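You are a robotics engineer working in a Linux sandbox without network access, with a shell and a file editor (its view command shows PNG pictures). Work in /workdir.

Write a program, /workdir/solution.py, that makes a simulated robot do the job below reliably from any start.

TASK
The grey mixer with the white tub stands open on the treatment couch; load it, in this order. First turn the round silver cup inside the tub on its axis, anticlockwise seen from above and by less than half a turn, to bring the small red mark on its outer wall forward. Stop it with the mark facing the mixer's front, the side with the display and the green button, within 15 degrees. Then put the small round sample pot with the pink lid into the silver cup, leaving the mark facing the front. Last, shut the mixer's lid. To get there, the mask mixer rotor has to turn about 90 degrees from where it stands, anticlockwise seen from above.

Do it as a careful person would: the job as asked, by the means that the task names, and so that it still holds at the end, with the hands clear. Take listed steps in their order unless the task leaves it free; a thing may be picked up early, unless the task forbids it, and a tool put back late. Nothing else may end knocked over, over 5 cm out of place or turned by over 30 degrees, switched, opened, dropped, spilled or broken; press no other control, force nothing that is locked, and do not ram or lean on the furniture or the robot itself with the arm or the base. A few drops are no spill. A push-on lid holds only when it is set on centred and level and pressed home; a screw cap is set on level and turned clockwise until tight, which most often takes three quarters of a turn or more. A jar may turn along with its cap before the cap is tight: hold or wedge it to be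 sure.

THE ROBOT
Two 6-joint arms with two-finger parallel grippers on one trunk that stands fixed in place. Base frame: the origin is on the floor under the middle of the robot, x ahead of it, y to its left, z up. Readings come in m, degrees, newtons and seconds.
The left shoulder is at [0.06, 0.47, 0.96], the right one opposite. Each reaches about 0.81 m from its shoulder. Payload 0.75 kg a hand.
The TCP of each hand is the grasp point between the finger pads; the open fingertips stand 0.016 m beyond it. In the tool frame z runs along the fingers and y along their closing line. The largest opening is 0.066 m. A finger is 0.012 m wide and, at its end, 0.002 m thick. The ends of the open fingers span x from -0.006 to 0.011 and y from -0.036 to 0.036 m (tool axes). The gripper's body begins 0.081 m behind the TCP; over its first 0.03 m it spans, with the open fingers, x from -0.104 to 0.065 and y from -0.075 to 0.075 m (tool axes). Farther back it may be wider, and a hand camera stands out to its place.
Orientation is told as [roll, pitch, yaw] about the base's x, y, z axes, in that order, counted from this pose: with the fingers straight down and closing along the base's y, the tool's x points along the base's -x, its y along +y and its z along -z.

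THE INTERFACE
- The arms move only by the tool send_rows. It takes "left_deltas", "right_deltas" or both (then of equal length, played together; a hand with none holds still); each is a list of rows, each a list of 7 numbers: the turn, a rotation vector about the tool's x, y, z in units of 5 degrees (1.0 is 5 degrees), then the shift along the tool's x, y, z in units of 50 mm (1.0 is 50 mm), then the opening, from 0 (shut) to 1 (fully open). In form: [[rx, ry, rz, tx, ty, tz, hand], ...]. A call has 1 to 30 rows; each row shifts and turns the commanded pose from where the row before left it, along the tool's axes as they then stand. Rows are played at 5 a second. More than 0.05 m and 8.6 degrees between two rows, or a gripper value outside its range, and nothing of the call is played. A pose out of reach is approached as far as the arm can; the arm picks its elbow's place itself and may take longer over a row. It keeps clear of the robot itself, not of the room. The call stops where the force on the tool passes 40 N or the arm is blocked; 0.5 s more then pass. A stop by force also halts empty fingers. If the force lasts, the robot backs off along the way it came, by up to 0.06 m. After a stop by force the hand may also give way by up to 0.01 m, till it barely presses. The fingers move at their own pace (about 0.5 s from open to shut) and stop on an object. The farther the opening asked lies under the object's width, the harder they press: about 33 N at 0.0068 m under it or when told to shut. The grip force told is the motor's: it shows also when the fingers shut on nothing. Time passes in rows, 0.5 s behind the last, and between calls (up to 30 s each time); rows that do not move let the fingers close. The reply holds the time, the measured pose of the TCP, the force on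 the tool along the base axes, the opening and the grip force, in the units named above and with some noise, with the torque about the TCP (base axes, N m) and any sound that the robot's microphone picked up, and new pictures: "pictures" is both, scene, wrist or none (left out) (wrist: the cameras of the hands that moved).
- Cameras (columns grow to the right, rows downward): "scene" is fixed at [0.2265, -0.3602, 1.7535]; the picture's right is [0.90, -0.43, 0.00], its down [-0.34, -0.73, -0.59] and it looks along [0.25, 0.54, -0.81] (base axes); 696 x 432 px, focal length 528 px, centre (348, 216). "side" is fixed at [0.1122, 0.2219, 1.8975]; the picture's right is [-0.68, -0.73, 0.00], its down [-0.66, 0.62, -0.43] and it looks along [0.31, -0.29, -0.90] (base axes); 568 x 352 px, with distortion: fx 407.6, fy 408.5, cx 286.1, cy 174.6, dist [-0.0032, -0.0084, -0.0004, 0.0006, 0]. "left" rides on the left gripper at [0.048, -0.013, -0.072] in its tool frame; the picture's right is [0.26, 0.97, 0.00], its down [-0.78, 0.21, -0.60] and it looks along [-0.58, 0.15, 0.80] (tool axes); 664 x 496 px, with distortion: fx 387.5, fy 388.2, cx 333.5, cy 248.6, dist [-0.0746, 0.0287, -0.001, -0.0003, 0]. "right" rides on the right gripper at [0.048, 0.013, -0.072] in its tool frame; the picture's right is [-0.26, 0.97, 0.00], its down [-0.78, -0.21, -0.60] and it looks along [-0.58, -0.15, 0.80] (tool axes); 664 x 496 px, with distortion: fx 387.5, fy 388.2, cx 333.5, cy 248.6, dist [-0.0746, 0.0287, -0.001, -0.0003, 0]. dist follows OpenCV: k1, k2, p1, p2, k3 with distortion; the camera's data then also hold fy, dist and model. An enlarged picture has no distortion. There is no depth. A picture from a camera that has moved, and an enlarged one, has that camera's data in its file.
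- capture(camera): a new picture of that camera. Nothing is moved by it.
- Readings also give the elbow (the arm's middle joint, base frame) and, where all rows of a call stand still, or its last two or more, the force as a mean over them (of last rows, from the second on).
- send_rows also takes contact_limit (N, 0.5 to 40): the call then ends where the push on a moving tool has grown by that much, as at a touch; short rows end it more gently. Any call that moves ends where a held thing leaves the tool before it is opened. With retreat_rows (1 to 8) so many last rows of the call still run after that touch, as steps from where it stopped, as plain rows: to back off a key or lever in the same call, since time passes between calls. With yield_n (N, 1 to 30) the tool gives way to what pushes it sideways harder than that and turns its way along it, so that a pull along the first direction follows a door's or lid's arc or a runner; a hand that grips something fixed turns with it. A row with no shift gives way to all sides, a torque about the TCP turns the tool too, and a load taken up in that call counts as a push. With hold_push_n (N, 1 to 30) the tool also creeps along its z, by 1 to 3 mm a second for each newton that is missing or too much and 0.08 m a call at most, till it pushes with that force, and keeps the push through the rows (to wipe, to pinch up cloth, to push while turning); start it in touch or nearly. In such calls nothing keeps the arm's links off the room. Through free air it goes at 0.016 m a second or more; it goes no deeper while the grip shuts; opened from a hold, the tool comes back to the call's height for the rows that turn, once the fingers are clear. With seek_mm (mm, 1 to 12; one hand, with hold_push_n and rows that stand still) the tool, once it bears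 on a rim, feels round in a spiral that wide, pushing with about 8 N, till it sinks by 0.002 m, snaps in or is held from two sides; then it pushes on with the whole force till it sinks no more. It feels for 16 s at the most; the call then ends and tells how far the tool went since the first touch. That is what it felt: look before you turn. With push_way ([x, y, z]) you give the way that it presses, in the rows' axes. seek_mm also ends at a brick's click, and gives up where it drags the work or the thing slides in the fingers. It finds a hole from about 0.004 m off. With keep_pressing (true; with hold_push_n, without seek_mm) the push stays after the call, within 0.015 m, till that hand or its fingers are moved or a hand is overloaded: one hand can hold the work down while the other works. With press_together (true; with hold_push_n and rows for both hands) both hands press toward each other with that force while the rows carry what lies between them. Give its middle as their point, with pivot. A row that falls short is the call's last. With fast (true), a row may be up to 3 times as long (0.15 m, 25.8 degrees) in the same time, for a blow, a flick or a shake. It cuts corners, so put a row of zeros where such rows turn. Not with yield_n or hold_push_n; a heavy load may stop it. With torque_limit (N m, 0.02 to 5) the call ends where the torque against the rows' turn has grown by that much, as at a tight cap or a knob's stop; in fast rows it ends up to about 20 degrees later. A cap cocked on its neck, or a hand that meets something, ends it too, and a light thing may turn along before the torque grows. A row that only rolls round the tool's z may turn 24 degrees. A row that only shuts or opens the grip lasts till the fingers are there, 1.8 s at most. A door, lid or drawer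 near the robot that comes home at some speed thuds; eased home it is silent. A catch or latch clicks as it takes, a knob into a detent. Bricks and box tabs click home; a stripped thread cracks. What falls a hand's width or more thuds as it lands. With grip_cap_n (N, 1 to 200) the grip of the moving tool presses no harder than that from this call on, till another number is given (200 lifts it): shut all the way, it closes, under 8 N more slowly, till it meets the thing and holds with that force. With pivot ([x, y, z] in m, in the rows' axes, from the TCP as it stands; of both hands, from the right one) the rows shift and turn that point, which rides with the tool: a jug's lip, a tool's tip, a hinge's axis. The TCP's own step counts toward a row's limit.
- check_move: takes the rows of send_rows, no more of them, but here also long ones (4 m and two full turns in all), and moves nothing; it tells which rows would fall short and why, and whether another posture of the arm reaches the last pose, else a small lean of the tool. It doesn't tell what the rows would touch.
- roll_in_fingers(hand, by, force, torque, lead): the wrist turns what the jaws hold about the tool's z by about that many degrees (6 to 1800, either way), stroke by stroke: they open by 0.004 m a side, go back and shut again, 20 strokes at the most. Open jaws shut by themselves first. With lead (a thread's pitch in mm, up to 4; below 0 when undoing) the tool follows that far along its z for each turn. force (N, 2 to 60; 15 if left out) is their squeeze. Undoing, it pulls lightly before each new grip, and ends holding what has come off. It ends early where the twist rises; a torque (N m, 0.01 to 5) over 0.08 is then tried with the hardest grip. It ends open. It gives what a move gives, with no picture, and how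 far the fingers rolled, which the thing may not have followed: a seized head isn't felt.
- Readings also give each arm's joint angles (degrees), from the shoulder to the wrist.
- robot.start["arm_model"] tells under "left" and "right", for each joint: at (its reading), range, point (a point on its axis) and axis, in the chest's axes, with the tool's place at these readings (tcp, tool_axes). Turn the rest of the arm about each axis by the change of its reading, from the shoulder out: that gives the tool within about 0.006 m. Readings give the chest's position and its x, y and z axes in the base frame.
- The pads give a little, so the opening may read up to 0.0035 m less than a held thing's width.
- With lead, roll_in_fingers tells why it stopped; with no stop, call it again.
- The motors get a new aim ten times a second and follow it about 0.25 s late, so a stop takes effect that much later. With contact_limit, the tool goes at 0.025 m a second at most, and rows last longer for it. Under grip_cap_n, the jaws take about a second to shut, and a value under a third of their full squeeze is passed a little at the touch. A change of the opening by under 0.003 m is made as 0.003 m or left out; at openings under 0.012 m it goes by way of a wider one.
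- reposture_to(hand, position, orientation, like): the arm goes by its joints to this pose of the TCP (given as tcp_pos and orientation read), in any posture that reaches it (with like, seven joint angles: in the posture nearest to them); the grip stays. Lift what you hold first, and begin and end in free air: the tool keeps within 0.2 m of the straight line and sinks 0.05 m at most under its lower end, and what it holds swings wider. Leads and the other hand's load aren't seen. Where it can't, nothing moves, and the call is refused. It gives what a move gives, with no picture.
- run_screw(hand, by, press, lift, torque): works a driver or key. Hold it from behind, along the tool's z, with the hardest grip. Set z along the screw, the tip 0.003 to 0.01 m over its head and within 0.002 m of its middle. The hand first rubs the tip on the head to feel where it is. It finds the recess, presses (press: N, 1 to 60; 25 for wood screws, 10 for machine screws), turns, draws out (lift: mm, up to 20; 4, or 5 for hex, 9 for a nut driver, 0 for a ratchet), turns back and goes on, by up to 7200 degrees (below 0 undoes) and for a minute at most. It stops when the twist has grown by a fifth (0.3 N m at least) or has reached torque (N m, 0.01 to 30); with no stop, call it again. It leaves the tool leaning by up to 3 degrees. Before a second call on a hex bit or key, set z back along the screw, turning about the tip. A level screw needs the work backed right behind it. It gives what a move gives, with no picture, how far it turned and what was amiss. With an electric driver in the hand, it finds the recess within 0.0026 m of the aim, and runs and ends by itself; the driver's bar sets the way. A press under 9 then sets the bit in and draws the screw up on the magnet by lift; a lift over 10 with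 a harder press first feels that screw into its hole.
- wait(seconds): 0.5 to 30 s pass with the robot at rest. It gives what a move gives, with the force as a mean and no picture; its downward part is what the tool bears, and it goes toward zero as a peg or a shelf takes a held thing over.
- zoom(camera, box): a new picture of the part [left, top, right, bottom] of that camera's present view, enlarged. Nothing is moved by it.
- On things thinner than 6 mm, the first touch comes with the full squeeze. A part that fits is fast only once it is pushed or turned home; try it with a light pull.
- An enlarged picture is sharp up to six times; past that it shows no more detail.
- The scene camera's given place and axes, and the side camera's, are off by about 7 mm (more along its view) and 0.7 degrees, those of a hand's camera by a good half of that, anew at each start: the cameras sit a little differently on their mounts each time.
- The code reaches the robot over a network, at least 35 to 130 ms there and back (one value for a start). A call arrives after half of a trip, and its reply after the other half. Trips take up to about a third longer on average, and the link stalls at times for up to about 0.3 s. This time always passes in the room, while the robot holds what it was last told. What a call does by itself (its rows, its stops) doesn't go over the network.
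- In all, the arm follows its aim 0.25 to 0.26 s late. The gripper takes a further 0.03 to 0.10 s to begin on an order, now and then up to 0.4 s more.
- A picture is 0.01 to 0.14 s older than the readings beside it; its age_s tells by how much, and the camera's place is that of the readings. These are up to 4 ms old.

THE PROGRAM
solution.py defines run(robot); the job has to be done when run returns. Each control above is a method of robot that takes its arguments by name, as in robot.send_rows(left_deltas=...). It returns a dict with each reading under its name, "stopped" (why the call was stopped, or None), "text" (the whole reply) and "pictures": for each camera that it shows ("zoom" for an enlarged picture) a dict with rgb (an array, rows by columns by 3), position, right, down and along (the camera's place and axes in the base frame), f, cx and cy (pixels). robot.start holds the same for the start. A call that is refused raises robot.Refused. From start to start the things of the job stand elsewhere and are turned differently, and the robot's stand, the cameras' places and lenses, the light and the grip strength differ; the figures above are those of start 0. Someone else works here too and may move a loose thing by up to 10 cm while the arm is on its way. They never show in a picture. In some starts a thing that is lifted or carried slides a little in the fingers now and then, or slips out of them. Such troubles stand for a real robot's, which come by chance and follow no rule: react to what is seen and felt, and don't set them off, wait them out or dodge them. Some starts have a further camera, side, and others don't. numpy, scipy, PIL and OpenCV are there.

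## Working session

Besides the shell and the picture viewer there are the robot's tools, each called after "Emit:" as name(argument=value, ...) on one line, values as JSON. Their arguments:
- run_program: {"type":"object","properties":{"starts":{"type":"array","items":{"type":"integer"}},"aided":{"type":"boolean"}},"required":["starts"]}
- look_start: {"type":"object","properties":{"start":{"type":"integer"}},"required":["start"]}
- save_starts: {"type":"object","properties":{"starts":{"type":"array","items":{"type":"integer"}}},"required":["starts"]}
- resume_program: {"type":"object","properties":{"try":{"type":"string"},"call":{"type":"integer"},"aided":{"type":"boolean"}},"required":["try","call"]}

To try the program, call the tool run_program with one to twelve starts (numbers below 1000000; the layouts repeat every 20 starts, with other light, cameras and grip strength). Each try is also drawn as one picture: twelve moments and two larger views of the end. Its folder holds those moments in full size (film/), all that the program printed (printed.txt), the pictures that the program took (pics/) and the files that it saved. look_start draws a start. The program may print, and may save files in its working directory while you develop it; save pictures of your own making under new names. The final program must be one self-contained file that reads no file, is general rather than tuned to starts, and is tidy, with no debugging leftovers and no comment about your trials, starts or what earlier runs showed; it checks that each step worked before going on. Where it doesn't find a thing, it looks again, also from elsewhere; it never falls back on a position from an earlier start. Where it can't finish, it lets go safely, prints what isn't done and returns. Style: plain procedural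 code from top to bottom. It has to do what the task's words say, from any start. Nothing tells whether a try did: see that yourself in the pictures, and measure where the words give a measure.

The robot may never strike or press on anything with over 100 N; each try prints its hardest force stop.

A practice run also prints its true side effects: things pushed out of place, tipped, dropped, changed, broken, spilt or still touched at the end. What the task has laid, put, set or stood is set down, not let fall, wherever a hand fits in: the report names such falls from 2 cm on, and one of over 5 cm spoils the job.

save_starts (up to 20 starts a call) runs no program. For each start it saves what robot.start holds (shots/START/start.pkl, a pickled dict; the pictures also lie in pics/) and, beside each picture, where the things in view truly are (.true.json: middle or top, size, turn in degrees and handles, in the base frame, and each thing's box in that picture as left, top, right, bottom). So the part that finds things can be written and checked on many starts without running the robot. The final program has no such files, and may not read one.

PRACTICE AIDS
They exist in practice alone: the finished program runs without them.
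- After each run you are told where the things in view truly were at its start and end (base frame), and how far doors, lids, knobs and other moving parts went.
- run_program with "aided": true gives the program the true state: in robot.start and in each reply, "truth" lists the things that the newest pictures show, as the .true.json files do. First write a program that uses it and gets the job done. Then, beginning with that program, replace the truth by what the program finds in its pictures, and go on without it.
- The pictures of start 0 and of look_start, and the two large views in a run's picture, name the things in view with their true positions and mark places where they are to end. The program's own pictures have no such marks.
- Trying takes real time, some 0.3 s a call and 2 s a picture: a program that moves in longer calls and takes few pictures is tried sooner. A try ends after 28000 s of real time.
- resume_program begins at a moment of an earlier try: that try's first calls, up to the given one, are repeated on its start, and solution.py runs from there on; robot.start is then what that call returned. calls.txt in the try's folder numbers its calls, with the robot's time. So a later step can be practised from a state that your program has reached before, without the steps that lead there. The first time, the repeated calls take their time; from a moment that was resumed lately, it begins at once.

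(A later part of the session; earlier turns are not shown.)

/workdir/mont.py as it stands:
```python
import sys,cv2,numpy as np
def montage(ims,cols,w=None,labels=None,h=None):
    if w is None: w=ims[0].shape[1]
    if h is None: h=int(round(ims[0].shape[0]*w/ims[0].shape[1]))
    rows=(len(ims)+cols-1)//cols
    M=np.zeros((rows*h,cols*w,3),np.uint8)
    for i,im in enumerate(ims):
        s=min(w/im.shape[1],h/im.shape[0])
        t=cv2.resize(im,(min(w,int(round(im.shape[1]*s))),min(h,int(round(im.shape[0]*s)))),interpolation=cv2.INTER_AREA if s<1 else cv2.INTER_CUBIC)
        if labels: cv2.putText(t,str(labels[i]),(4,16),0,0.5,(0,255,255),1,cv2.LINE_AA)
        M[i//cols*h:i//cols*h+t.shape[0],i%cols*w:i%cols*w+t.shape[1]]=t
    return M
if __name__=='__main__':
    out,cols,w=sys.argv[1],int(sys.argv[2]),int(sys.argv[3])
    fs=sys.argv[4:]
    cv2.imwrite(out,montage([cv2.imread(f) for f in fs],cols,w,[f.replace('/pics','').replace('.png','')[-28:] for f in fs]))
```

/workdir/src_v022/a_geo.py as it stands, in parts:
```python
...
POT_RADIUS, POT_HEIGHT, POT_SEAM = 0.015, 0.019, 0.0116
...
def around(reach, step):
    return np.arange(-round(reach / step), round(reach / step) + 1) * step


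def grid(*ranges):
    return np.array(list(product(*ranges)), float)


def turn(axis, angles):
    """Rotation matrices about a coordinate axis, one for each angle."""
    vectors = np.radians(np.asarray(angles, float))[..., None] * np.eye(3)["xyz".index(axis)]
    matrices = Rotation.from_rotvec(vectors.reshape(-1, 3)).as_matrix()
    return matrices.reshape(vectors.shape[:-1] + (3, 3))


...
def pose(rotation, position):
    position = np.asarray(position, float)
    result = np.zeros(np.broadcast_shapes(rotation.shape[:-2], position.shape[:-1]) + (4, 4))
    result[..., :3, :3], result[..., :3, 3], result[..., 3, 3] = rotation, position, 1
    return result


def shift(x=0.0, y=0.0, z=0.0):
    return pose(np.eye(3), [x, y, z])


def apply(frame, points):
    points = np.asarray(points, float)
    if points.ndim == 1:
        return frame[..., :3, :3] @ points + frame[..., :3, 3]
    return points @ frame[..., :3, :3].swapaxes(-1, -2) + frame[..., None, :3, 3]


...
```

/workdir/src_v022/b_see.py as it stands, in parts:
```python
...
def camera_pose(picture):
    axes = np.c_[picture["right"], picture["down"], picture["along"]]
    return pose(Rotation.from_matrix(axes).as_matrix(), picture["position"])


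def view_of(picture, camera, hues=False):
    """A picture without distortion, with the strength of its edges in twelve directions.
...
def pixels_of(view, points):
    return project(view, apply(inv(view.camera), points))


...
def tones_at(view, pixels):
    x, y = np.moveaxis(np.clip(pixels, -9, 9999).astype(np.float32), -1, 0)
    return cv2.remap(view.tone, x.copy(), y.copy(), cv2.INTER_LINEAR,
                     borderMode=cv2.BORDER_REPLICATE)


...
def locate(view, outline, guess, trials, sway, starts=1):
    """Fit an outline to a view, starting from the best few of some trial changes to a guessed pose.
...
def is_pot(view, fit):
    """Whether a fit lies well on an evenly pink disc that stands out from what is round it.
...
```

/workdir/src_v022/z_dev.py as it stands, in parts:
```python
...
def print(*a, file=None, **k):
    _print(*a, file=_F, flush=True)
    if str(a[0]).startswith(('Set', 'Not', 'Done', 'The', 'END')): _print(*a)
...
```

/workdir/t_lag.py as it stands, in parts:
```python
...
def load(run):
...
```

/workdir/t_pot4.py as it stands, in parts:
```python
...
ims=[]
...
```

View /workdir/runs/023_start227/film.png

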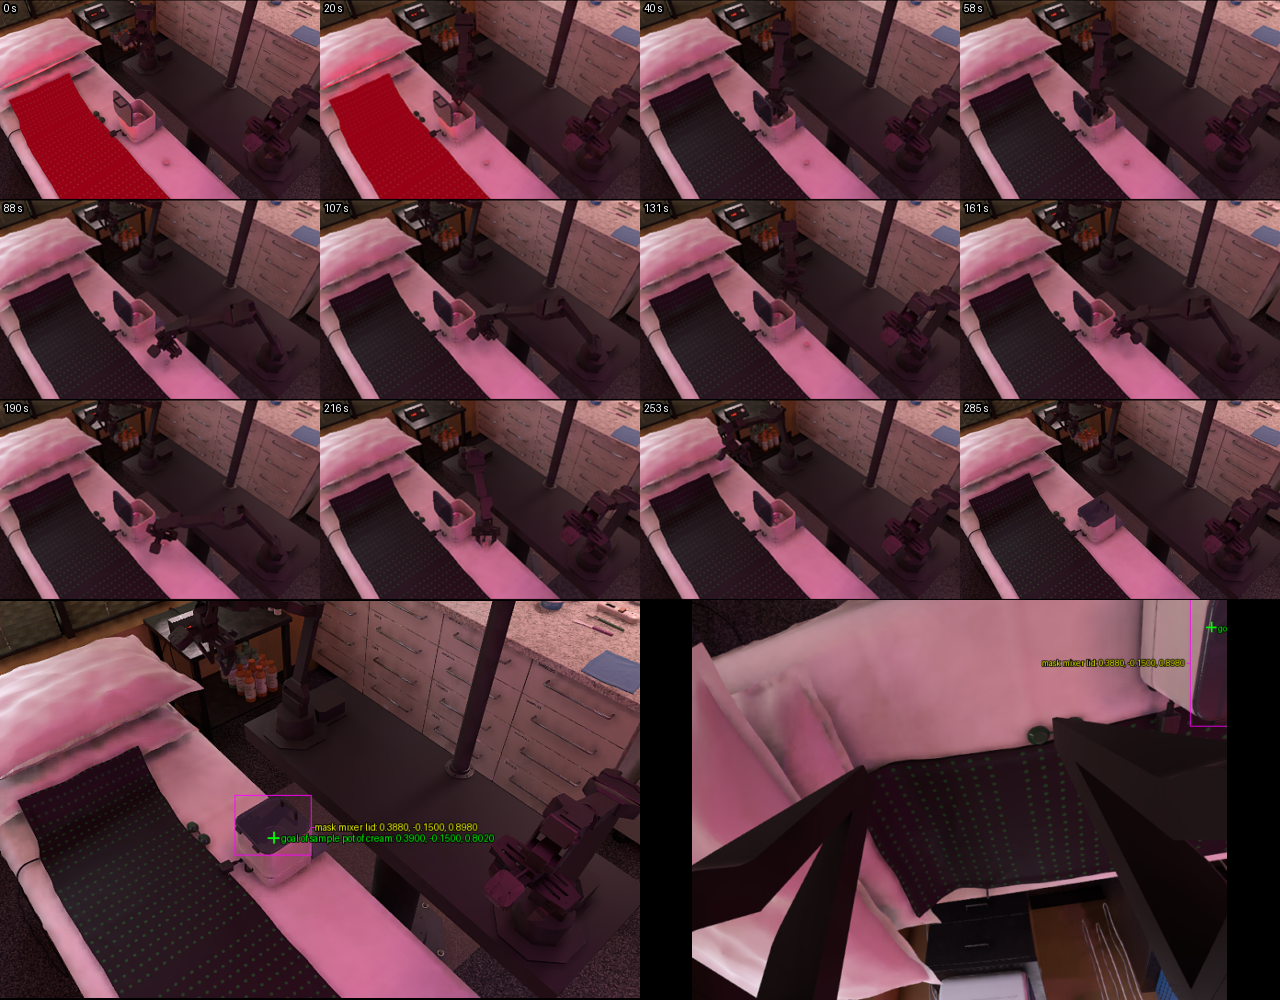

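Emit:
run_program(starts=[230,231,232,233,234,235,236,237,238,239])

```text
start 230: the program ran to its end; ended at 195 s after 90 calls; force stops 0; side effects: none; picture: runs/024_start230/film.png
truly, at the start (base frame, m): mask mixer rotor middle [0.347, 0.276, 0.813], turned to 180.0 degrees (shut 0.0, open 360.0); sample pot of cream middle [0.267, 0.376, 0.749], turned -112.0 degrees; mask mixer rotor cup top [0.347, 0.276, 0.802], turned 135.0 degrees; mask mixer lid middle [0.402, 0.331, 0.98], turned to 85.0 degrees (shut 0.0, open 100.0); mask mixer middle [0.327, 0.256, 0.815], turned -45.0 degrees; mask mixer start button middle [0.291, 0.153, 0.785], slid to -0.0 (shut 0.0, open 0.003)
truly, at the end (base frame, m): mask mixer rotor middle [0.346, 0.276, 0.813], turned to 264.8 degrees (shut 0.0, open 360.0); sample pot of cream middle [0.356, 0.273, 0.812], turned -41.0 degrees; mask mixer rotor cup top [0.346, 0.276, 0.802], turned -140.0 degrees; mask mixer lid middle [0.345, 0.275, 0.898], turned to -0.0 degrees (shut 0.0, open 100.0)
truly, parts that move: mask mixer rotor turns from 0 (shut) to 360 (open) degrees: 180 at the start, 179.5 to 267.8 on the way, 264.8 at the end; mask mixer lid turns from 0 (shut) to 100 (open) degrees: 85 at the start, -0 to 85 on the way, -0 at the end; mask mixer start button slides from 0 (shut) to 3 (open) mm: -0 at the start, -0 to -0 on the way, -0 at the end
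Setback (put the sample pot into the cup): the left hand does not get to its goal
Done.

start 231: the program ran to its end; ended at 215 s after 104 calls; force stops 0; side effects: none; picture: runs/024_start231/film.png
truly, at the start (base frame, m): mask mixer rotor middle [0.44, -0.1, 0.813], turned to 180.0 degrees (shut 0.0, open 360.0); sample pot of cream middle [0.372, 0.014, 0.749], turned 10.0 degrees; mask mixer rotor cup top [0.44, -0.1, 0.802], turned 90.0 degrees; mask mixer lid middle [0.518, -0.1, 0.98], turned to 85.0 degrees (shut 0.0, open 100.0); mask mixer start button middle [0.314, -0.148, 0.785], slid to -0.0 (shut 0.0, open 0.003); mask mixer middle [0.413, -0.1, 0.815], turned -90.0 degrees
truly, at the end (base frame, m): mask mixer rotor middle [0.44, -0.1, 0.813], turned to 271.9 degrees (shut 0.0, open 360.0); sample pot of cream middle [0.446, -0.099, 0.812], turned -72.0 degrees; mask mixer rotor cup top [0.44, -0.1, 0.802], turned -178.0 degrees; mask mixer lid middle [0.438, -0.1, 0.898], turned to -0.0 degrees (shut 0.0, open 100.0)
truly, parts that move: mask mixer rotor turns from 0 (shut) to 360 (open) degrees: 180 at the start, 180 to 273.8 on the way, 271.9 at the end; mask mixer lid turns from 0 (shut) to 100 (open) degrees: 85 at the start, -0 to 85 on the way, -0 at the end; mask mixer start button slides from 0 (shut) to 3 (open) mm: -0 at the start, -0 to -0 on the way, -0 at the end
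Done.

start 232: the program ran to its end; ended at 185 s after 90 calls; force stops 0; side effects: none; picture: runs/024_start232/film.png
truly, at the start (base frame, m): mask mixer rotor middle [0.49, -0.05, 0.813], turned to 180.0 degrees (shut 0.0, open 360.0); sample pot of cream middle [0.56, 0.211, 0.749], turned -63.0 degrees; mask mixer rotor cup top [0.49, -0.05, 0.802], turned 90.0 degrees; mask mixer lid middle [0.568, -0.05, 0.98], turned to 85.0 degrees (shut 0.0, open 100.0); mask mixer start button middle [0.364, -0.098, 0.785], slid to -0.0 (shut 0.0, open 0.003)
truly, at the end (base frame, m): mask mixer rotor middle [0.49, -0.05, 0.813], turned to 274.4 degrees (shut 0.0, open 360.0); sample pot of cream middle [0.493, -0.06, 0.812], turned -21.0 degrees; mask mixer rotor cup top [0.49, -0.05, 0.802], turned -176.0 degrees; mask mixer lid middle [0.488, -0.05, 0.898], turned to -0.0 degrees (shut 0.0, open 100.0)
truly, parts that move: mask mixer rotor turns from 0 (shut) to 360 (open) degrees: 180 at the start, 180 to 275.6 on the way, 274.4 at the end; mask mixer lid turns from 0 (shut) to 100 (open) degrees: 85 at the start, -0 to 85 on the way, -0 at the end; mask mixer start button slides from 0 (shut) to 3 (open) mm: -0 at the start, -0 to -0 on the way, -0 at the end
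Done.

start 233: the program ran to its end; ended at 176 s after 78 calls; force stops 0; side effects: none; picture: runs/024_start233/film.png
truly, at the start (base frame, m): mask mixer rotor middle [0.44, -0.05, 0.813], turned to 180.0 degrees (shut 0.0, open 360.0); sample pot of cream middle [0.523, 0.227, 0.749], turned -3.0 degrees; mask mixer rotor cup top [0.44, -0.05, 0.802], turned 90.0 degrees; mask mixer lid middle [0.518, -0.05, 0.98], turned to 85.0 degrees (shut 0.0, open 100.0)
truly, at the end (base frame, m): mask mixer rotor middle [0.44, -0.05, 0.813], turned to 270.7 degrees (shut 0.0, open 360.0); sample pot of cream middle [0.445, -0.056, 0.812], turned 86.0 degrees; mask mixer rotor cup top [0.44, -0.05, 0.802], turned -179.0 degrees; mask mixer lid middle [0.438, -0.05, 0.898], turned to -0.0 degrees (shut 0.0, open 100.0)
truly, parts that move: mask mixer rotor turns from 0 (shut) to 360 (open) degrees: 180 at the start, 180 to 270.9 on the way, 270.7 at the end; mask mixer lid turns from 0 (shut) to 100 (open) degrees: 85 at the start, -0 to 85 on the way, -0 at the end; mask mixer start button slides from 0 (shut) to 3 (open) mm: -0 at the start, -0 to -0 on the way, -0 at the end
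Done.

start 234: the program ran to its end; ended at 1045 s after 508 calls; force stops 0; side effects: none; picture: runs/024_start234/film.png
truly, at the start (base frame, m): mask mixer rotor middle [0.49, -0.15, 0.813], turned to 180.0 degrees (shut 0.0, open 360.0); sample pot of cream middle [0.48, 0.13, 0.749], turned 61.0 degrees; mask mixer rotor cup top [0.49, -0.15, 0.802], turned 90.0 degrees; mask mixer lid middle [0.568, -0.15, 0.98], turned to 85.0 degrees (shut 0.0, open 100.0); mask mixer start button middle [0.364, -0.198, 0.785], slid to -0.0 (shut 0.0, open 0.003); mask mixer middle [0.462, -0.15, 0.815], turned -90.0 degrees
truly, at the end (base frame, m): mask mixer rotor middle [0.49, -0.15, 0.813], turned to 269.7 degrees (shut 0.0, open 360.0); sample pot of cream middle [0.407, 0.007, 0.749], turned 170.0 degrees; mask mixer rotor cup top [0.49, -0.15, 0.802], turned 180.0 degrees; mask mixer lid middle [0.568, -0.15, 0.98], turned to 85.0 degrees (shut 0.0, open 100.0)
truly, parts that move: mask mixer rotor turns from 0 (shut) to 360 (open) degrees: 180 at the start, 180 to 269.7 on the way, 269.7 at the end; mask mixer lid turns from 0 (shut) to 100 (open) degrees: 85 at the start, 85 to 85 on the way, 85 at the end; mask mixer start button slides from 0 (shut) to 3 (open) mm: -0 at the start, -0 to -0 on the way, -0 at the end
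Setback (put the sample pot into the cup): the pot is not to be seen
Setback (put the sample pot into the cup): the pot is not to be seen
Setback (put the sample pot into the cup): the pot is not to be seen
Setback (put the sample pot into the cup): the pot is not to be seen
Setback (put the sample pot into the cup): the pot is not to be seen
Setback (put the sample pot into the cup): the pot is not to be seen
Setback (put the sample pot into the cup): the pot is not to be seen
Setback (put the sample pot into the cup): the pot is not to be seen
Setback (put the sample pot into the cup): the pot is not to be seen
Setback (put the sample pot into the cup): the pot is not to be seen
Setback (put the sample pot into the cup): the pot is not to be seen
Setback (put the sample pot into the cup): the pot is not to be seen
Not done: put the sample pot into the cup; shut the lid

start 235: the program ran to its end; ended at 236 s after 116 calls; force stops 0; side effects: none; picture: runs/024_start235/film.png
truly, at the start (base frame, m): mask mixer rotor middle [0.44, -0.1, 0.813], turned to 180.0 degrees (shut 0.0, open 360.0); sample pot of cream middle [0.498, 0.156, 0.749], turned -120.0 degrees; mask mixer rotor cup top [0.44, -0.1, 0.802], turned 90.0 degrees; mask mixer lid middle [0.518, -0.1, 0.98], turned to 85.0 degrees (shut 0.0, open 100.0); mask mixer start button middle [0.314, -0.148, 0.785], slid to -0.0 (shut 0.0, open 0.003); mask mixer middle [0.412, -0.1, 0.815], turned -90.0 degrees
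truly, at the end (base frame, m): mask mixer rotor middle [0.44, -0.1, 0.813], turned to 263.9 degrees (shut 0.0, open 360.0); sample pot of cream middle [0.447, -0.101, 0.812], turned 23.0 degrees; mask mixer rotor cup top [0.44, -0.1, 0.802], turned 174.0 degrees; mask mixer lid middle [0.438, -0.1, 0.898], turned to -0.0 degrees (shut 0.0, open 100.0)
truly, parts that move: mask mixer rotor turns from 0 (shut) to 360 (open) degrees: 180 at the start, 178.9 to 267.2 on the way, 263.9 at the end; mask mixer lid turns from 0 (shut) to 100 (open) degrees: 85 at the start, -0 to 85 on the way, -0 at the end; mask mixer start button slides from 0 (shut) to 3 (open) mm: -0 at the start, -0 to -0 on the way, -0 at the end
Done.

start 236: the program ran to its end; ended at 219 s after 101 calls; force stops 0; side effects: none; picture: runs/024_start236/film.png
truly, at the start (base frame, m): mask mixer rotor middle [0.44, -0.1, 0.813], turned to 180.0 degrees (shut 0.0, open 360.0); sample pot of cream middle [0.497, 0.047, 0.749], turned -139.0 degrees; mask mixer rotor cup top [0.44, -0.1, 0.802], turned 90.0 degrees; mask mixer lid middle [0.518, -0.1, 0.98], turned to 85.0 degrees (shut 0.0, open 100.0); mask mixer start button middle [0.314, -0.148, 0.785], slid to -0.0 (shut 0.0, open 0.003); mask mixer middle [0.412, -0.1, 0.815], turned -90.0 degrees
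truly, at the end (base frame, m): mask mixer rotor middle [0.44, -0.1, 0.813], turned to 273.5 degrees (shut 0.0, open 360.0); sample pot of cream middle [0.44, -0.1, 0.812], turned 32.0 degrees; mask mixer rotor cup top [0.44, -0.1, 0.802], turned -177.0 degrees; mask mixer lid middle [0.438, -0.1, 0.898], turned to -0.0 degrees (shut 0.0, open 100.0)
truly, parts that move: mask mixer rotor turns from 0 (shut) to 360 (open) degrees: 180 at the start, 180 to 274.4 on the way, 273.5 at the end; mask mixer lid turns from 0 (shut) to 100 (open) degrees: 85 at the start, -0 to 85 on the way, -0 at the end; mask mixer start button slides from 0 (shut) to 3 (open) mm: -0 at the start, -0 to -0 on the way, -0 at the end
Done.

start 237: the program ran to its end; ended at 172 s after 84 calls; force stops 0; side effects: none; picture: runs/024_start237/film.png
truly, at the start (base frame, m): mask mixer rotor middle [0.44, -0.05, 0.813], turned to 180.0 degrees (shut 0.0, open 360.0); sample pot of cream middle [0.416, 0.128, 0.749], turned -35.0 degrees; mask mixer rotor cup top [0.44, -0.05, 0.802], turned 90.0 degrees; mask mixer lid middle [0.518, -0.05, 0.98], turned to 85.0 degrees (shut 0.0, open 100.0); mask mixer start button middle [0.314, -0.098, 0.785], slid to -0.0 (shut 0.0, open 0.003); mask mixer middle [0.412, -0.05, 0.815], turned -90.0 degrees
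truly, at the end (base frame, m): mask mixer rotor middle [0.44, -0.05, 0.813], turned to 270.9 degrees (shut 0.0, open 360.0); sample pot of cream middle [0.442, -0.062, 0.812], turned 45.0 degrees; mask mixer rotor cup top [0.44, -0.05, 0.802], turned -179.0 degrees; mask mixer lid middle [0.438, -0.05, 0.898], turned to -0.0 degrees (shut 0.0, open 100.0)
truly, parts that move: mask mixer rotor turns from 0 (shut) to 360 (open) degrees: 180 at the start, 180 to 270.9 on the way, 270.9 at the end; mask mixer lid turns from 0 (shut) to 100 (open) degrees: 85 at the start, -0 to 85 on the way, -0 at the end; mask mixer start button slides from 0 (shut) to 3 (open) mm: -0 at the start, -0 to -0 on the way, -0 at the end
Done.

start 238: the program ran to its end; ended at 182 s after 80 calls; force stops 0; side effects: none; picture: runs/024_start238/film.png
truly, at the start (base frame, m): mask mixer rotor middle [0.44, -0.05, 0.813], turned to 180.0 degrees (shut 0.0, open 360.0); sample pot of cream middle [0.505, 0.114, 0.749], turned -57.0 degrees; mask mixer rotor cup top [0.44, -0.05, 0.802], turned 90.0 degrees; mask mixer lid middle [0.518, -0.05, 0.98], turned to 85.0 degrees (shut 0.0, open 100.0)
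truly, at the end (base frame, m): mask mixer rotor middle [0.44, -0.05, 0.813], turned to 267.4 degrees (shut 0.0, open 360.0); sample pot of cream middle [0.448, -0.055, 0.812], turned 9.0 degrees; mask mixer rotor cup top [0.44, -0.05, 0.802], turned 177.0 degrees; mask mixer lid middle [0.438, -0.05, 0.898], turned to -0.0 degrees (shut 0.0, open 100.0)
truly, parts that move: mask mixer rotor turns from 0 (shut) to 360 (open) degrees: 180 at the start, 180 to 267.4 on the way, 267.4 at the end; mask mixer lid turns from 0 (shut) to 100 (open) degrees: 85 at the start, -0 to 85 on the way, -0 at the end; mask mixer start button slides from 0 (shut) to 3 (open) mm: -0 at the start, -0 to -0 on the way, -0 at the end
Done.

start 239: the program ran to its end; ended at 171 s after 82 calls; force stops 0; side effects: none; picture: runs/024_start239/film.png
truly, at the start (base frame, m): mask mixer rotor middle [0.39, -0.15, 0.813], turned to 180.0 degrees (shut 0.0, open 360.0); sample pot of cream middle [0.303, 0.002, 0.749], turned 7.0 degrees; mask mixer rotor cup top [0.39, -0.15, 0.802], turned 90.0 degrees; mask mixer lid middle [0.468, -0.15, 0.98], turned to 85.0 degrees (shut 0.0, open 100.0); mask mixer start button middle [0.264, -0.198, 0.785], slid to -0.0 (shut 0.0, open 0.003); mask mixer middle [0.362, -0.15, 0.815], turned -90.0 degrees
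truly, at the end (base frame, m): mask mixer rotor middle [0.39, -0.15, 0.813], turned to 275.7 degrees (shut 0.0, open 360.0); sample pot of cream middle [0.398, -0.156, 0.812], turned 39.0 degrees; mask mixer rotor cup top [0.39, -0.15, 0.802], turned -174.0 degrees; mask mixer lid middle [0.388, -0.15, 0.898], turned to -0.0 degrees (shut 0.0, open 100.0)
truly, parts that move: mask mixer rotor turns from 0 (shut) to 360 (open) degrees: 180 at the start, 180 to 276.2 on the way, 275.7 at the end; mask mixer lid turns from 0 (shut) to 100 (open) degrees: 85 at the start, -0 to 85.1 on the way, -0 at the end; mask mixer start button slides from 0 (shut) to 3 (open) mm: -0 at the start, -0 to -0 on the way, -0 at the end
Done.
```

```bash
cd /workdir; cp solution.py solution_v023.py; ls runs/024_start234/pics | grep png | sed -n 1,40p | tr '\n' ' '; ls runs/024_start234/film | tr '\n' ' '; python - <<'E'
import cv2,glob,numpy as np
for d in sorted(glob.glob('runs/02[0-4]_start*')):
    fs=sorted(glob.glob(d+'/film/*.png')+glob.glob(d+'/film/*.jpg'))
    out=[]
    for f in fs[:12]:
        im=cv2.imread(f).astype(int); out.append(int(100*((im[...,2]>100)&(im[...,1]<30)&(im[...,0]<60)).mean()))
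    print(d[5:],out)
E
```

```text
000_left.png 000_right.png 000_scene.png 000_side.png 001_scene.png 002_side.png 005_right.png 006_zoom.png 011_right.png 014_right.png 025_right.png 039_right.png 040_zoom.png 044_left.png 047_left.png 052_left.png 057_left.png 081_left.png 088_right.png 092_left.png 094_left.png 098_right.png 101_left.png 104_left.png 107_right.png 110_right.png 112_right.png 114_right.png 116_right.png 120_left.png 122_left.png 126_right.png 128_right.png 132_left.png 134_left.png 138_right.png 141_left.png 143_left.png 148_right.png 150_right.png 00_0s.png 01_43s.png 02_82s.png 03_113s.png 04_167s.png 05_240s.png 06_345s.png 07_485s.png 08_675s.png 09_789s.png 10_927s.png 11_1045s.png 020_start101 [13, 14, 0, 0, 0, 0, 0, 0, 0, 0, 0, 0]
020_start106 [18, 18, 0, 0, 0, 0, 0, 0, 0, 0, 0, 0]
020_start110 [6, 6, 12, 0, 0, 0, 0, 0, 0, 0, 0, 0]
020_start112 [10, 10, 0, 0, 0, 0, 0, 0, 0, 0, 0, 0]
020_start113 [3, 3, 3, 0, 0, 0, 0, 0, 0, 0, 0, 0]
020_start117 [14, 14, 0, 0, 0, 0, 0, 0, 0, 0, 0, 0]
020_start121 [15, 16, 16, 0, 0, 0, 0, 0, 0, 0, 0, 0]
020_start125 [10, 9, 0, 0, 0, 0, 0, 0, 0, 0, 0, 0]
020_start129 [18, 17, 19, 0, 0, 0, 0, 0, 0, 0, 0, 0]
020_start141 [10, 10, 0, 0, 0, 0, 0, 0, 0, 0, 0, 0]
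021_start132 [16, 16, 0, 0, 0, 0, 0, 0, 0, 0, 0, 0]
021_start133 [6, 6, 6, 0, 0, 0, 0, 0, 0, 0, 0, 0]
021_start145 [5, 5, 5, 0, 0, 0, 0, 0, 0, 0, 0, 0]
021_start149 [16, 15, 17, 0, 0, 0, 0, 0, 0, 0, 0, 0]
021_start161 [9, 8, 7, 0, 0, 0, 0, 0, 0, 0, 0, 0]
021_start169 [12, 12, 13, 0, 0, 0, 0, 0, 0, 0, 0, 0]
022_start200 [14, 14, 14, 14, 14, 14, 15, 15, 15, 15, 14, 14]
022_start202 [18, 18, 18, 18, 18, 18, 13, 13, 13, 13, 13, 13]
022_start203 [1, 1, 1, 0, 0, 0, 0, 0, 0, 0, 0, 0]
022_start204 [15, 15, 15, 15, 15, 15, 15, 15, 15, 15, 15, 15]
022_start205 [13, 13, 0, 0, 0, 0, 0, 0, 0, 0, 0, 0]
022_start206 [16, 17, 17, 0, 0, 0, 0, 0, 0, 0, 0, 0]
022_start207 [14, 14, 0, 0, 0, 0, 0, 0, 0, 0, 0, 0]
022_start208 [14, 14, 14, 0, 0, 0, 0, 0, 0, 0, 0, 0]
022_start210 [9, 10, 12, 0, 0, 0, 0, 0, 0, 0, 0, 0]
022_start211 [13, 13, 0, 0, 0, 0, 0, 0, 0, 0, 0, 0]
022_start212 [6, 6, 6, 0, 0, 0, 0, 0, 0, 0, 0, 0]
022_start214 [15, 15, 15, 0, 0, 0, 0, 0, 0, 0, 0, 0]
023_start220 [14, 15, 0, 0, 0, 0, 0, 0, 0, 0, 0, 0]
023_start221 [11, 11, 11, 0, 0, 0, 0, 0, 0, 0, 0, 0]
023_start222 [13, 13, 13, 0, 0, 0, 0, 0, 0, 0, 0, 0]
023_start223 [16, 17, 17, 0, 0, 0, 0, 0, 0, 0, 0, 0]
023_start224 [15, 15, 15, 0, 0, 0, 0, 0, 0, 0, 0, 0]
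023_start225 [18, 18, 18, 0, 0, 0, 0, 0, 0, 0, 0, 0]
023_start226 [16, 16, 16, 0, 0, 0, 0, 0, 0, 0, 0, 0]
023_start227 [15, 15, 0, 0, 0, 0, 0, 0, 0, 0, 0, 0]
023_start228 [11, 9, 0, 0, 0, 0, 0, 0, 0, 0, 0, 0]
023_start229 [15, 18, 0, 0, 0, 0, 0, 0, 0, 0, 0, 0]
024_start230 [13, 13, 12, 0, 0, 0, 0, 0, 0, 0, 0, 0]
024_start231 [10, 12, 0, 0, 0, 0, 0, 0, 0, 0, 0, 0]
024_start232 [11, 11, 0, 0, 0, 0, 0, 0, 0, 0, 0, 0]
024_start233 [20, 20, 22, 0, 0, 0, 0, 0, 0, 0, 0, 0]
024_start234 [14, 0, 0, 0, 0, 0, 0, 0, 0, 0, 0, 0]
024_start235 [11, 11, 0, 0, 0, 0, 0, 0, 0, 0, 0, 0]
024_start236 [7, 8, 0, 0, 0, 0, 0, 0, 0, 0, 0, 0]
024_start237 [15, 15, 15, 0, 0, 0, 0, 0, 0, 0, 0, 0]
024_start238 [13, 13, 13, 0, 0, 0, 0, 0, 0, 0, 0, 0]
024_start239 [15, 15, 15, 0, 0, 0, 0, 0, 0, 0, 0, 0]
```

```bash
cd /workdir && python - <<'E'
import cv2,glob,numpy as np,re
on=[];off=[]
for d in sorted(glob.glob('runs/0*_start*')):
    r=[]
    for f in sorted(glob.glob(d+'/film/*s.png')):
        im=cv2.imread(f).astype(int); t=float(re.search(r'_([\d.]+)s\.png',f)[1]); r.append((t,((im[...,2]>100)&(im[...,1]<30)&(im[...,0]<60)).mean()))
    if r and r[0][1]>.03:
        a=[t for t,v in r if v>.01]; b=[t for t,v in r if v<.002]
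        on.append((max(a),d[5:])); 
        if b: off.append((min(b),d[5:]))
print('latest red',sorted(on)[-8:]); print('earliest dark',sorted(off)[:8])
E
r=runs/024_start234/pics; python mont.py v/m234.png 3 620 $r/047_left.png $r/057_left.png $r/081_left.png $r/088_right.png $r/092_left.png $r/094_left.png
```

```text
latest red [(31.0, '022_start214'), (31.0, '023_start226'), (32.0, '007_start1'), (32.0, '020_start121'), (32.0, '022_start206'), (32.0, '024_start237'), (33.0, '020_start110'), (33.0, '022_start208')]
earliest dark [(33.0, '008_start9'), (33.0, '010_start13'), (33.0, '014_start1001'), (34.0, '009_start5'), (34.0, '011_start12'), (34.0, '014_start18'), (34.0, '015_start100'), (34.0, '020_start106')]
```

View /workdir/v/m234.png

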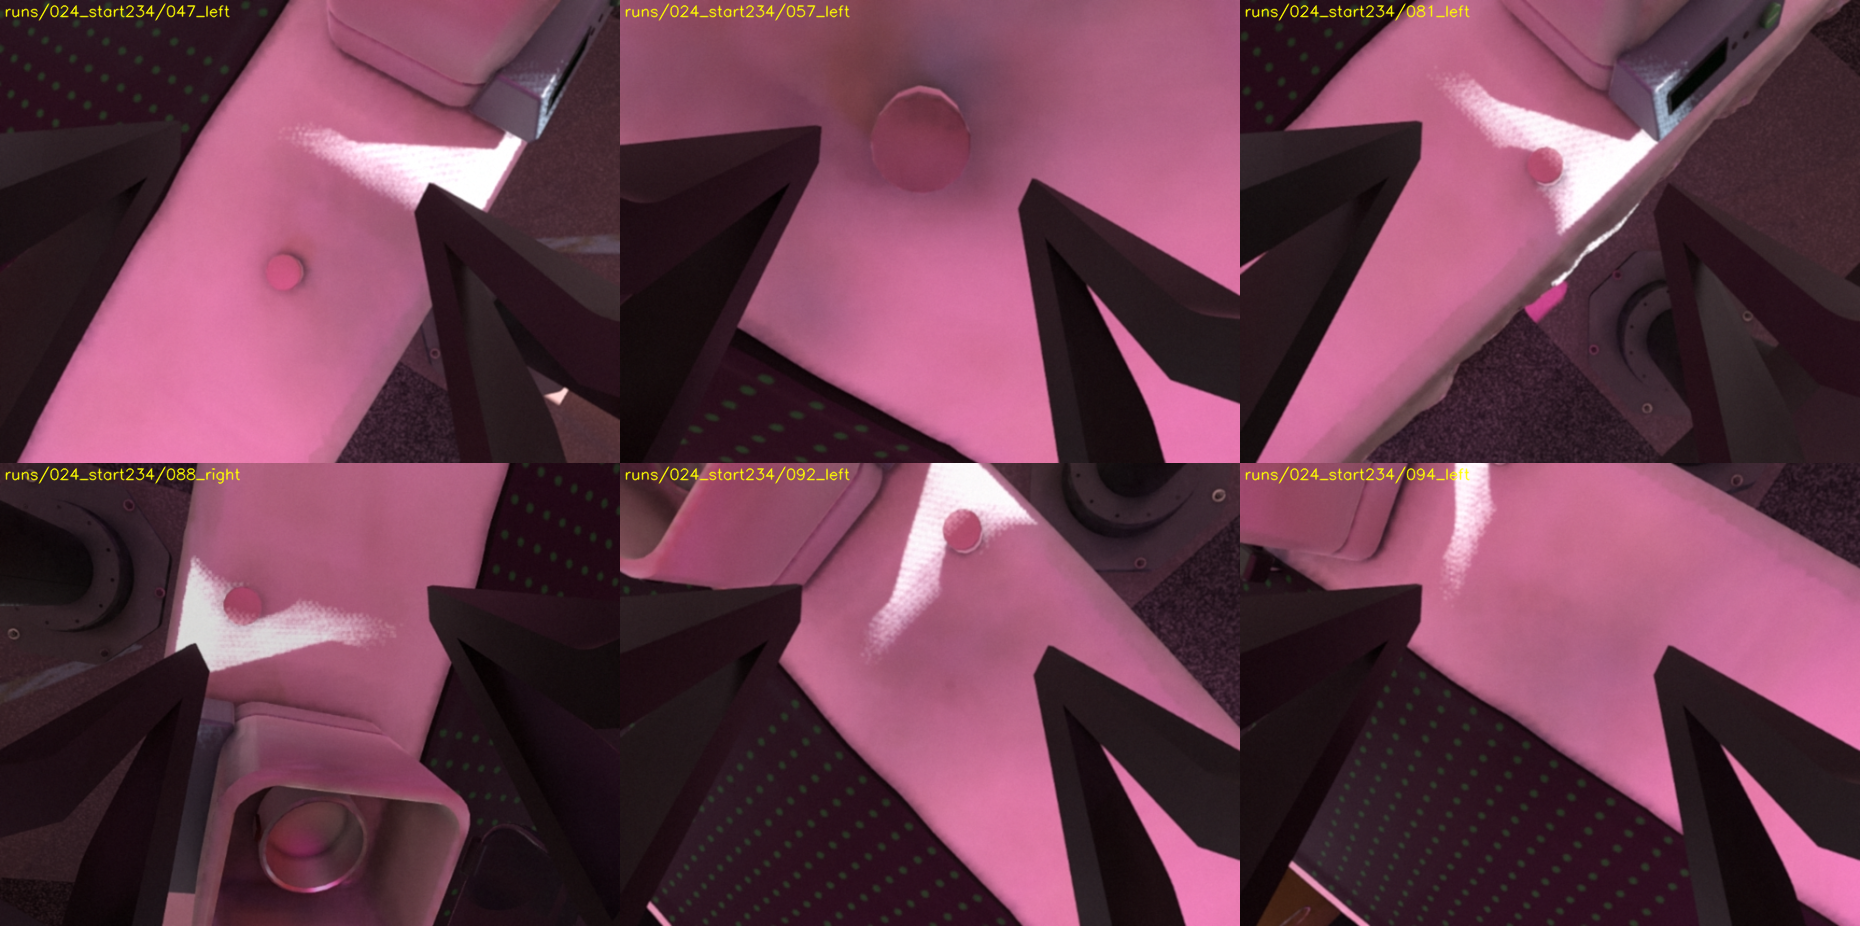

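```bash
cd /workdir && cat runs/024_start234/pics/081_left.json; echo; cat > t_234.py <<'E'
import json,glob,sys
exec(open('src/a_geo.py').read()); exec(open('src/b_see.py').read())
from mont import montage
foot=np.array([.407,.007,.74]); ims=[];lab=[]
for f in sorted(glob.glob('runs/024_start234/pics/*_left.png')+glob.glob('runs/024_start234/pics/*_right.png')):
    n=int(f.split('/')[-1][:3])
    if not 80<n<200: continue
    p=json.load(open(f[:-4]+'.json')); p['rgb']=cv2.imread(f)[...,::-1].copy()
    v=view_of(p,camera_pose(p),True); px=pixels_of(v,foot)
    if not (abs(px-v.centre)<.9*v.centre).all(): continue
    steps=around(.04,3*norm(v.camera[:3,3]-foot)/v.f)
    fit=locate(v,pot_outline,shift(*foot),grid([0],steps,steps,around(.006,.006)),(.01,.01,.2,.005))
    spokes = turn("z", np.arange(0, 360, 15))[..., 0]
    rings = spokes * np.array([0.005, 0.011, 0.022])[:, None, None] + [0, 0, POT_HEIGHT]
    r,g,_=np.moveaxis(np.log(tones_at(v,pixels_of(v,apply(fit.pose,rings)))+.01),-1,0); d=r-g
    print(n,np.round(fit.pose[:3,3],3),'%.0f/%.2f'%(fit.count,fit.share),'std %.3f mean %.3f beside %.3f'%(d[:2].std(),d[:2].mean(),np.median(abs(d[2]-d[:2].mean()))),is_pot(v,fit))
    im=(255*view_of(p,v.camera).tone[...,::-1]**2).astype(np.uint8); c=np.int32(pixels_of(v,fit.pose[:3,3]+[0,0,.015])); im=np.pad(im,((60,60),(60,60),(0,0)))[c[1]+20:c[1]+100,c[0]+20:c[0]+100]
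    if im.shape[:2]==(80,80): ims.append(im);lab.append(n)
cv2.imwrite('v/p234.png',montage(ims,6,240,lab))
E
OMP_NUM_THREADS=1 python t_234.py; ls t_pot*.py; cat t_pot7.py | head -50
```

```text
{"position": [0.3313, 0.0353, 1.0629], "right": [-0.7188, -0.6835, -0.127], "down": [-0.6804, 0.7292, -0.0735], "along": [0.1428, 0.0336, -0.9892], "f": 387.5, "cx": 333.5, "cy": 248.6, "fy": 388.2, "dist": [-0.0746, 0.0287, -0.001, -0.0003, 0], "model": "radial", "age_s": 0.035}
81 [0.421 0.007 0.737] 44/0.93 std 0.048 mean 0.384 beside 0.293 False
88 [ 0.408 -0.001  0.731] 45/0.94 std 0.056 mean 0.392 beside 0.290 False
92 [0.411 0.018 0.725] 45/0.93 std 0.058 mean 0.369 beside 0.309 False
98 [ 0.414 -0.015  0.738] 25/0.53 std 0.069 mean 0.361 beside 0.177 False
101 [0.403 0.007 0.74 ] 13/0.26 std 0.048 mean 0.026 beside 0.114 False
104 [0.389 0.036 0.738] 15/0.31 std 0.122 mean 0.301 beside 0.246 False
120 [0.423 0.018 0.735] 42/0.87 std 0.048 mean 0.391 beside 0.233 False
122 [0.417 0.011 0.733] 44/0.92 std 0.047 mean 0.373 beside 0.285 False
126 [ 0.411 -0.013  0.738] 27/0.56 std 0.064 mean 0.362 beside 0.119 False
128 [ 0.409 -0.002  0.731] 45/0.93 std 0.055 mean 0.386 beside 0.292 False
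132 [0.411 0.018 0.725] 44/0.91 std 0.054 mean 0.370 beside 0.315 False
138 [ 0.413 -0.016  0.739] 24/0.51 std 0.069 mean 0.359 beside 0.173 False
141 [0.403 0.006 0.74 ] 14/0.29 std 0.047 mean 0.026 beside 0.109 False
143 [0.387 0.036 0.738] 16/0.33 std 0.128 mean 0.287 beside 0.266 False
161 [0.423 0.02  0.736] 41/0.86 std 0.048 mean 0.394 beside 0.238 False
163 [0.416 0.012 0.732] 44/0.91 std 0.049 mean 0.369 beside 0.289 False
167 [ 0.411 -0.013  0.739] 28/0.58 std 0.065 mean 0.364 beside 0.109 False
169 [ 0.409 -0.002  0.731] 44/0.92 std 0.055 mean 0.391 beside 0.297 False
174 [0.41  0.018 0.724] 43/0.90 std 0.057 mean 0.370 beside 0.319 False
180 [ 0.414 -0.016  0.738] 26/0.55 std 0.067 mean 0.369 beside 0.186 False
184 [0.402 0.002 0.739] 14/0.28 std 0.069 mean 0.035 beside 0.132 False
186 [0.389 0.037 0.739] 16/0.34 std 0.125 mean 0.299 beside 0.263 False
t_pot.py
t_pot2.py
t_pot3.py
t_pot4.py
t_pot5.py
t_pot6.py
t_pot7.py
import pickle,sys,glob,re
exec(open('src/a_geo.py').read()+open('src/b_see.py').read())
def vals(view,fit):
    spokes = turn("z", np.arange(0, 360, 15))[..., 0]
    rings = spokes * np.array([0.005, 0.011, 0.022])[:, None, None] + [0, 0, POT_HEIGHT]
    pixels = pixels_of(view, apply(fit.pose, rings))
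    red, green, _ = np.moveaxis(np.log(tones_at(view, pixels) + 0.01), -1, 0)
    in_sight = view.free[cells_of(view, pixels)] > 0
    lid, beside = (red - green)[:2][in_sight[:2]], (red - green)[2]
    if len(lid)<=20: return (9,0,0)
    return lid.std(), lid.mean(), np.median(abs(beside - lid.mean()))
_l=locate;F=[]
def locate(*a,**k):
    r=_l(*a,**k);F.append(r);return r
out=[]
for d in sys.argv[2:]:
    try: L=pickle.load(open(d+'/log.pkl','rb'))
    except Exception: continue
    for e in L:
        if e['tag']!='pot' or 'rgb' not in e or not isinstance(e['rgb'],dict): continue
        v=view_of(e['rgb'],e['camera'],True);v.free=e['free'];F.clear()
        r=pot_in(v,e['middle'],e['reach'])
        for f in F:
            if f.share>0.4 and f.count>12: out.append((d[5:],e['n'],e['reach'],f.count,f.share,*vals(v,f),f.pose[:3,3],e['middle'],e['truth'].get('sample pot of cream',{}).get('centre'),r))
pickle.dump(out,open(sys.argv[1],'wb'))
```

View /workdir/v/p234.png

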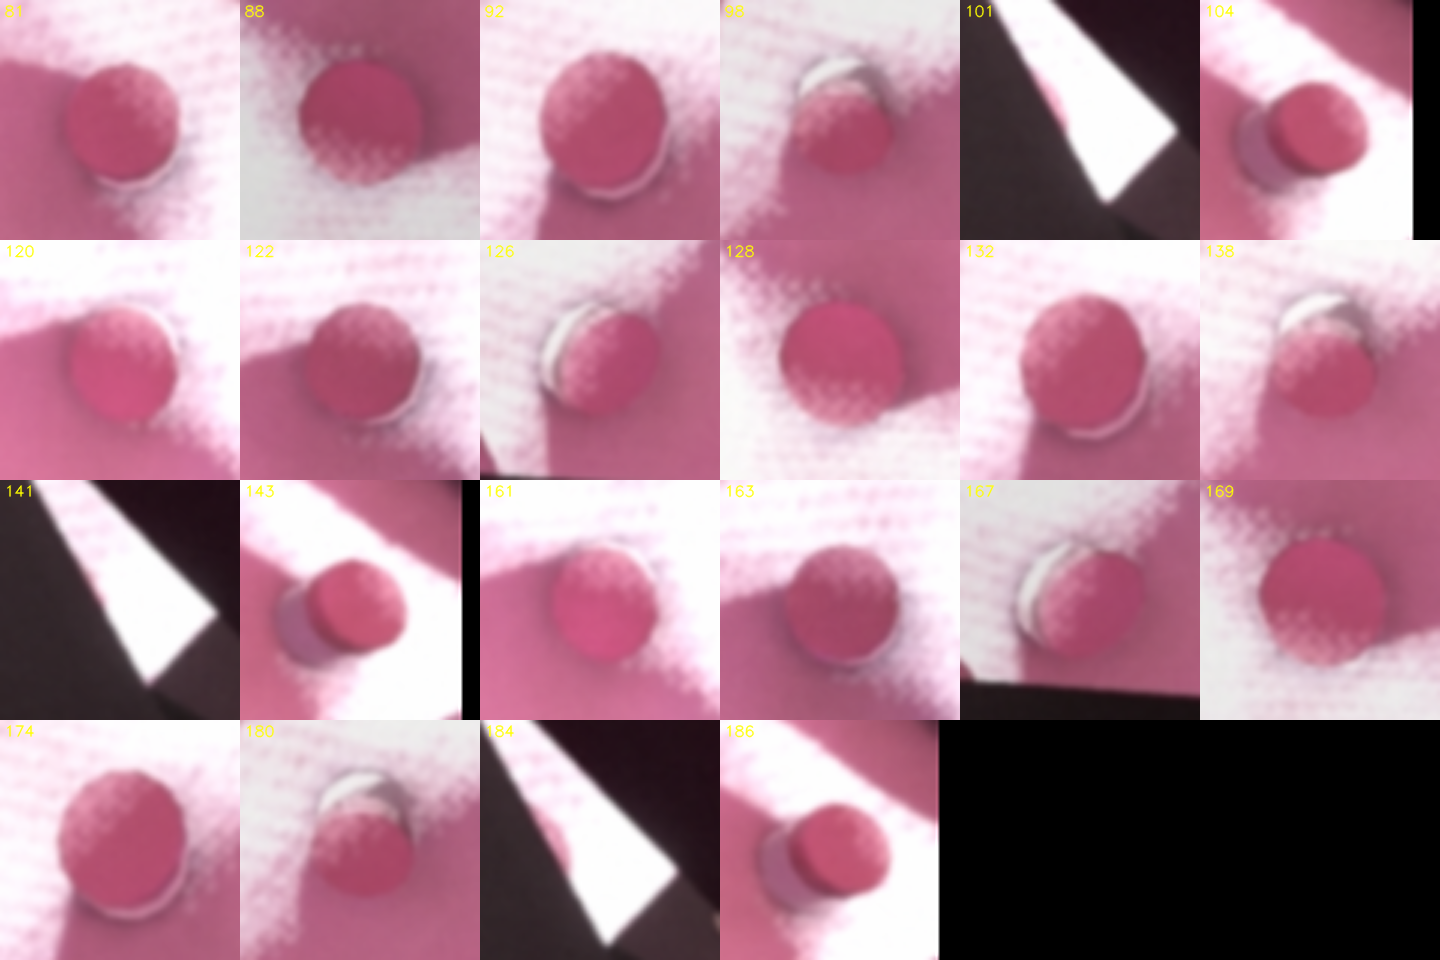

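```bash
cd /workdir && export OMP_NUM_THREADS=1 && (python t_pot7.py v/pa.pkl runs/009_* runs/010_* runs/011_* runs/014_* runs/016_* runs/017_* runs/018_* runs/019_* & python t_pot7.py v/pb.pkl runs/015_* runs/020_* runs/021_* runs/022_*; wait) 2>&1 | tail -3; cat > t_pot8.py <<'E'
import pickle,numpy as np
R=pickle.load(open('v/pa.pkl','rb'))+pickle.load(open('v/pb.pkl','rb'))
T=[];F=[]
for run,n,reach,cnt,sh,sd,mean,bes,p,mid,truth,res in R:
    ref=truth if truth is not None else res
    if ref is None: 
        print('noref',run,n,reach,'%.0f/%.2f sd %.3f mean %.2f bes %.2f'%(cnt,sh,sd,mean,bes),np.round(p,3)) if sh>.6 else 0; continue
    d=np.linalg.norm(p[:2]-np.array(ref)[:2])
    (T if d<.025 else F).append((run,n,reach,round(cnt),round(sh,2),round(float(sd),3),round(float(mean),2),round(float(bes),2),np.round(p,3).tolist(),round(d,3)))
print(len(T),len(F))
print('true share',np.percentile([x[4] for x in T],[0,5,25,50]),'mean',np.percentile([x[6] for x in T],[0,5,25,50]))
print('false by share');[print(x) for x in sorted([x for x in F if x[3]>18],key=lambda x:-x[4])[:25]]
print('false, pink, by share');[print(x) for x in sorted([x for x in F if x[3]>18 and x[6]>.12 and x[7]>.04],key=lambda x:-x[4])[:12]]
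E
python t_pot8.py | sed 's/np.float64//g'
```

```text
noref 015_start109 78 0.2 16/0.87 sd 9.000 mean 0.00 bes 0.00 [0.374 0.124 0.739]
noref 015_start109 78 0.2 15/0.85 sd 9.000 mean 0.00 bes 0.00 [0.374 0.124 0.739]
447 542
true share [0.43 0.7  0.8  0.85] mean [0.   0.37 0.39 0.41]
false by share
('010_start11', 67, 0.2, 32, (0.66), 0.033, 0.26, 0.08, [0.584, -0.034, 0.739], (0.244))
('010_start11', 67, 0.2, 32, (0.66), 0.033, 0.26, 0.08, [0.584, -0.034, 0.739], (0.244))
('010_start7', 81, 0.2, 21, (0.65), 0.022, 0.28, 0.02, [0.239, 0.216, 0.738], (0.279))
('015_start106', 42, 0.2, 31, (0.64), 0.028, 0.33, 0.02, [0.589, -0.092, 0.739], (0.268))
('009_start10', 32, 0.2, 30, (0.62), 0.029, 0.27, 0.06, [0.402, 0.431, 0.743], (0.146))
('010_start7', 123, 0.2, 20, (0.62), 0.023, 0.27, 0.01, [0.248, 0.143, 0.748], (0.15))
('015_start105', 81, 0.2, 19, (0.62), 0.113, 0.28, 0.07, [0.627, 0.05, 0.74], (0.159))
('015_start107', 59, 0.2, 29, (0.61), 0.035, 0.36, 0.06, [0.537, -0.074, 0.74], (0.231))
('022_start207', 62, 0.2, 29, (0.61), 0.026, 0.31, 0.04, [0.539, -0.074, 0.742], (0.23))
('014_start1005', 102, 0.2, 29, (0.6), 0.123, 0.43, 0.06, [0.631, 0.219, 0.737], (0.182))
('014_start8', 37, 0.2, 29, (0.6), 0.039, 0.58, 0.08, [0.579, 0.301, 0.739], (0.206))
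('015_start107', 74, 0.2, 22, (0.59), 0.052, 0.34, 0.11, [0.201, 0.052, 0.738], (0.208))
('015_start107', 85, 0.2, 28, (0.59), 0.119, 0.39, 0.13, [0.219, -0.014, 0.741], (0.162))
('015_start107', 85, 0.2, 20, (0.59), 0.051, 0.73, 0.15, [0.526, 0.145, 0.747], (0.235))
('015_start109', 80, 0.2, 28, (0.59), 0.04, 0.33, 0.07, [0.574, 0.099, 0.738], (0.2))
('014_start15', 48, 0.2, 28, (0.58), 0.186, 0.43, 0.14, [0.582, 0.251, 0.741], (0.138))
('020_start129', 75, 0.2, 25, (0.58), 0.098, 0.3, 0.1, [0.191, 0.063, 0.741], (0.233))
('009_start0', 115, 0.2, 27, (0.57), 0.04, 0.35, 0.04, [0.582, -0.097, 0.737], (0.283))
('009_start10', 74, 0.2, 21, (0.57), 0.09, 0.27, 0.07, [0.328, 0.489, 0.744], (0.125))
('009_start5', 82, 0.2, 27, (0.57), 0.14, 0.55, 0.07, [0.629, 0.28, 0.735], (0.244))
('010_start13', 76, 0.2, 27, (0.57), 0.097, 0.35, 0.09, [0.582, 0.111, 0.743], (0.13))
('010_start5', 62, 0.2, 27, (0.57), 0.152, 0.56, 0.07, [0.622, 0.245, 0.74], (0.214))
('010_start7', 69, 0.2, 27, (0.57), 0.032, 0.34, 0.07, [0.539, -0.075, 0.742], (0.219))
('015_start106', 204, 0.2, 27, (0.57), 0.061, 0.21, 0.06, [0.23, 0.025, 0.737], (0.19))
('015_start108', 50, 0.2, 27, (0.57), 0.144, 0.6, 0.06, [0.578, 0.278, 0.738], (0.242))
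false, pink, by share
('010_start11', 67, 0.2, 32, (0.66), 0.033, 0.26, 0.08, [0.584, -0.034, 0.739], (0.244))
('010_start11', 67, 0.2, 32, (0.66), 0.033, 0.26, 0.08, [0.584, -0.034, 0.739], (0.244))
('009_start10', 32, 0.2, 30, (0.62), 0.029, 0.27, 0.06, [0.402, 0.431, 0.743], (0.146))
('015_start105', 81, 0.2, 19, (0.62), 0.113, 0.28, 0.07, [0.627, 0.05, 0.74], (0.159))
('015_start107', 59, 0.2, 29, (0.61), 0.035, 0.36, 0.06, [0.537, -0.074, 0.74], (0.231))
('014_start1005', 102, 0.2, 29, (0.6), 0.123, 0.43, 0.06, [0.631, 0.219, 0.737], (0.182))
('014_start8', 37, 0.2, 29, (0.6), 0.039, 0.58, 0.08, [0.579, 0.301, 0.739], (0.206))
('015_start107', 74, 0.2, 22, (0.59), 0.052, 0.34, 0.11, [0.201, 0.052, 0.738], (0.208))
('015_start107', 85, 0.2, 28, (0.59), 0.119, 0.39, 0.13, [0.219, -0.014, 0.741], (0.162))
('015_start107', 85, 0.2, 20, (0.59), 0.051, 0.73, 0.15, [0.526, 0.145, 0.747], (0.235))
('015_start109', 80, 0.2, 28, (0.59), 0.04, 0.33, 0.07, [0.574, 0.099, 0.738], (0.2))
('014_start15', 48, 0.2, 28, (0.58), 0.186, 0.43, 0.14, [0.582, 0.251, 0.741], (0.138))
```

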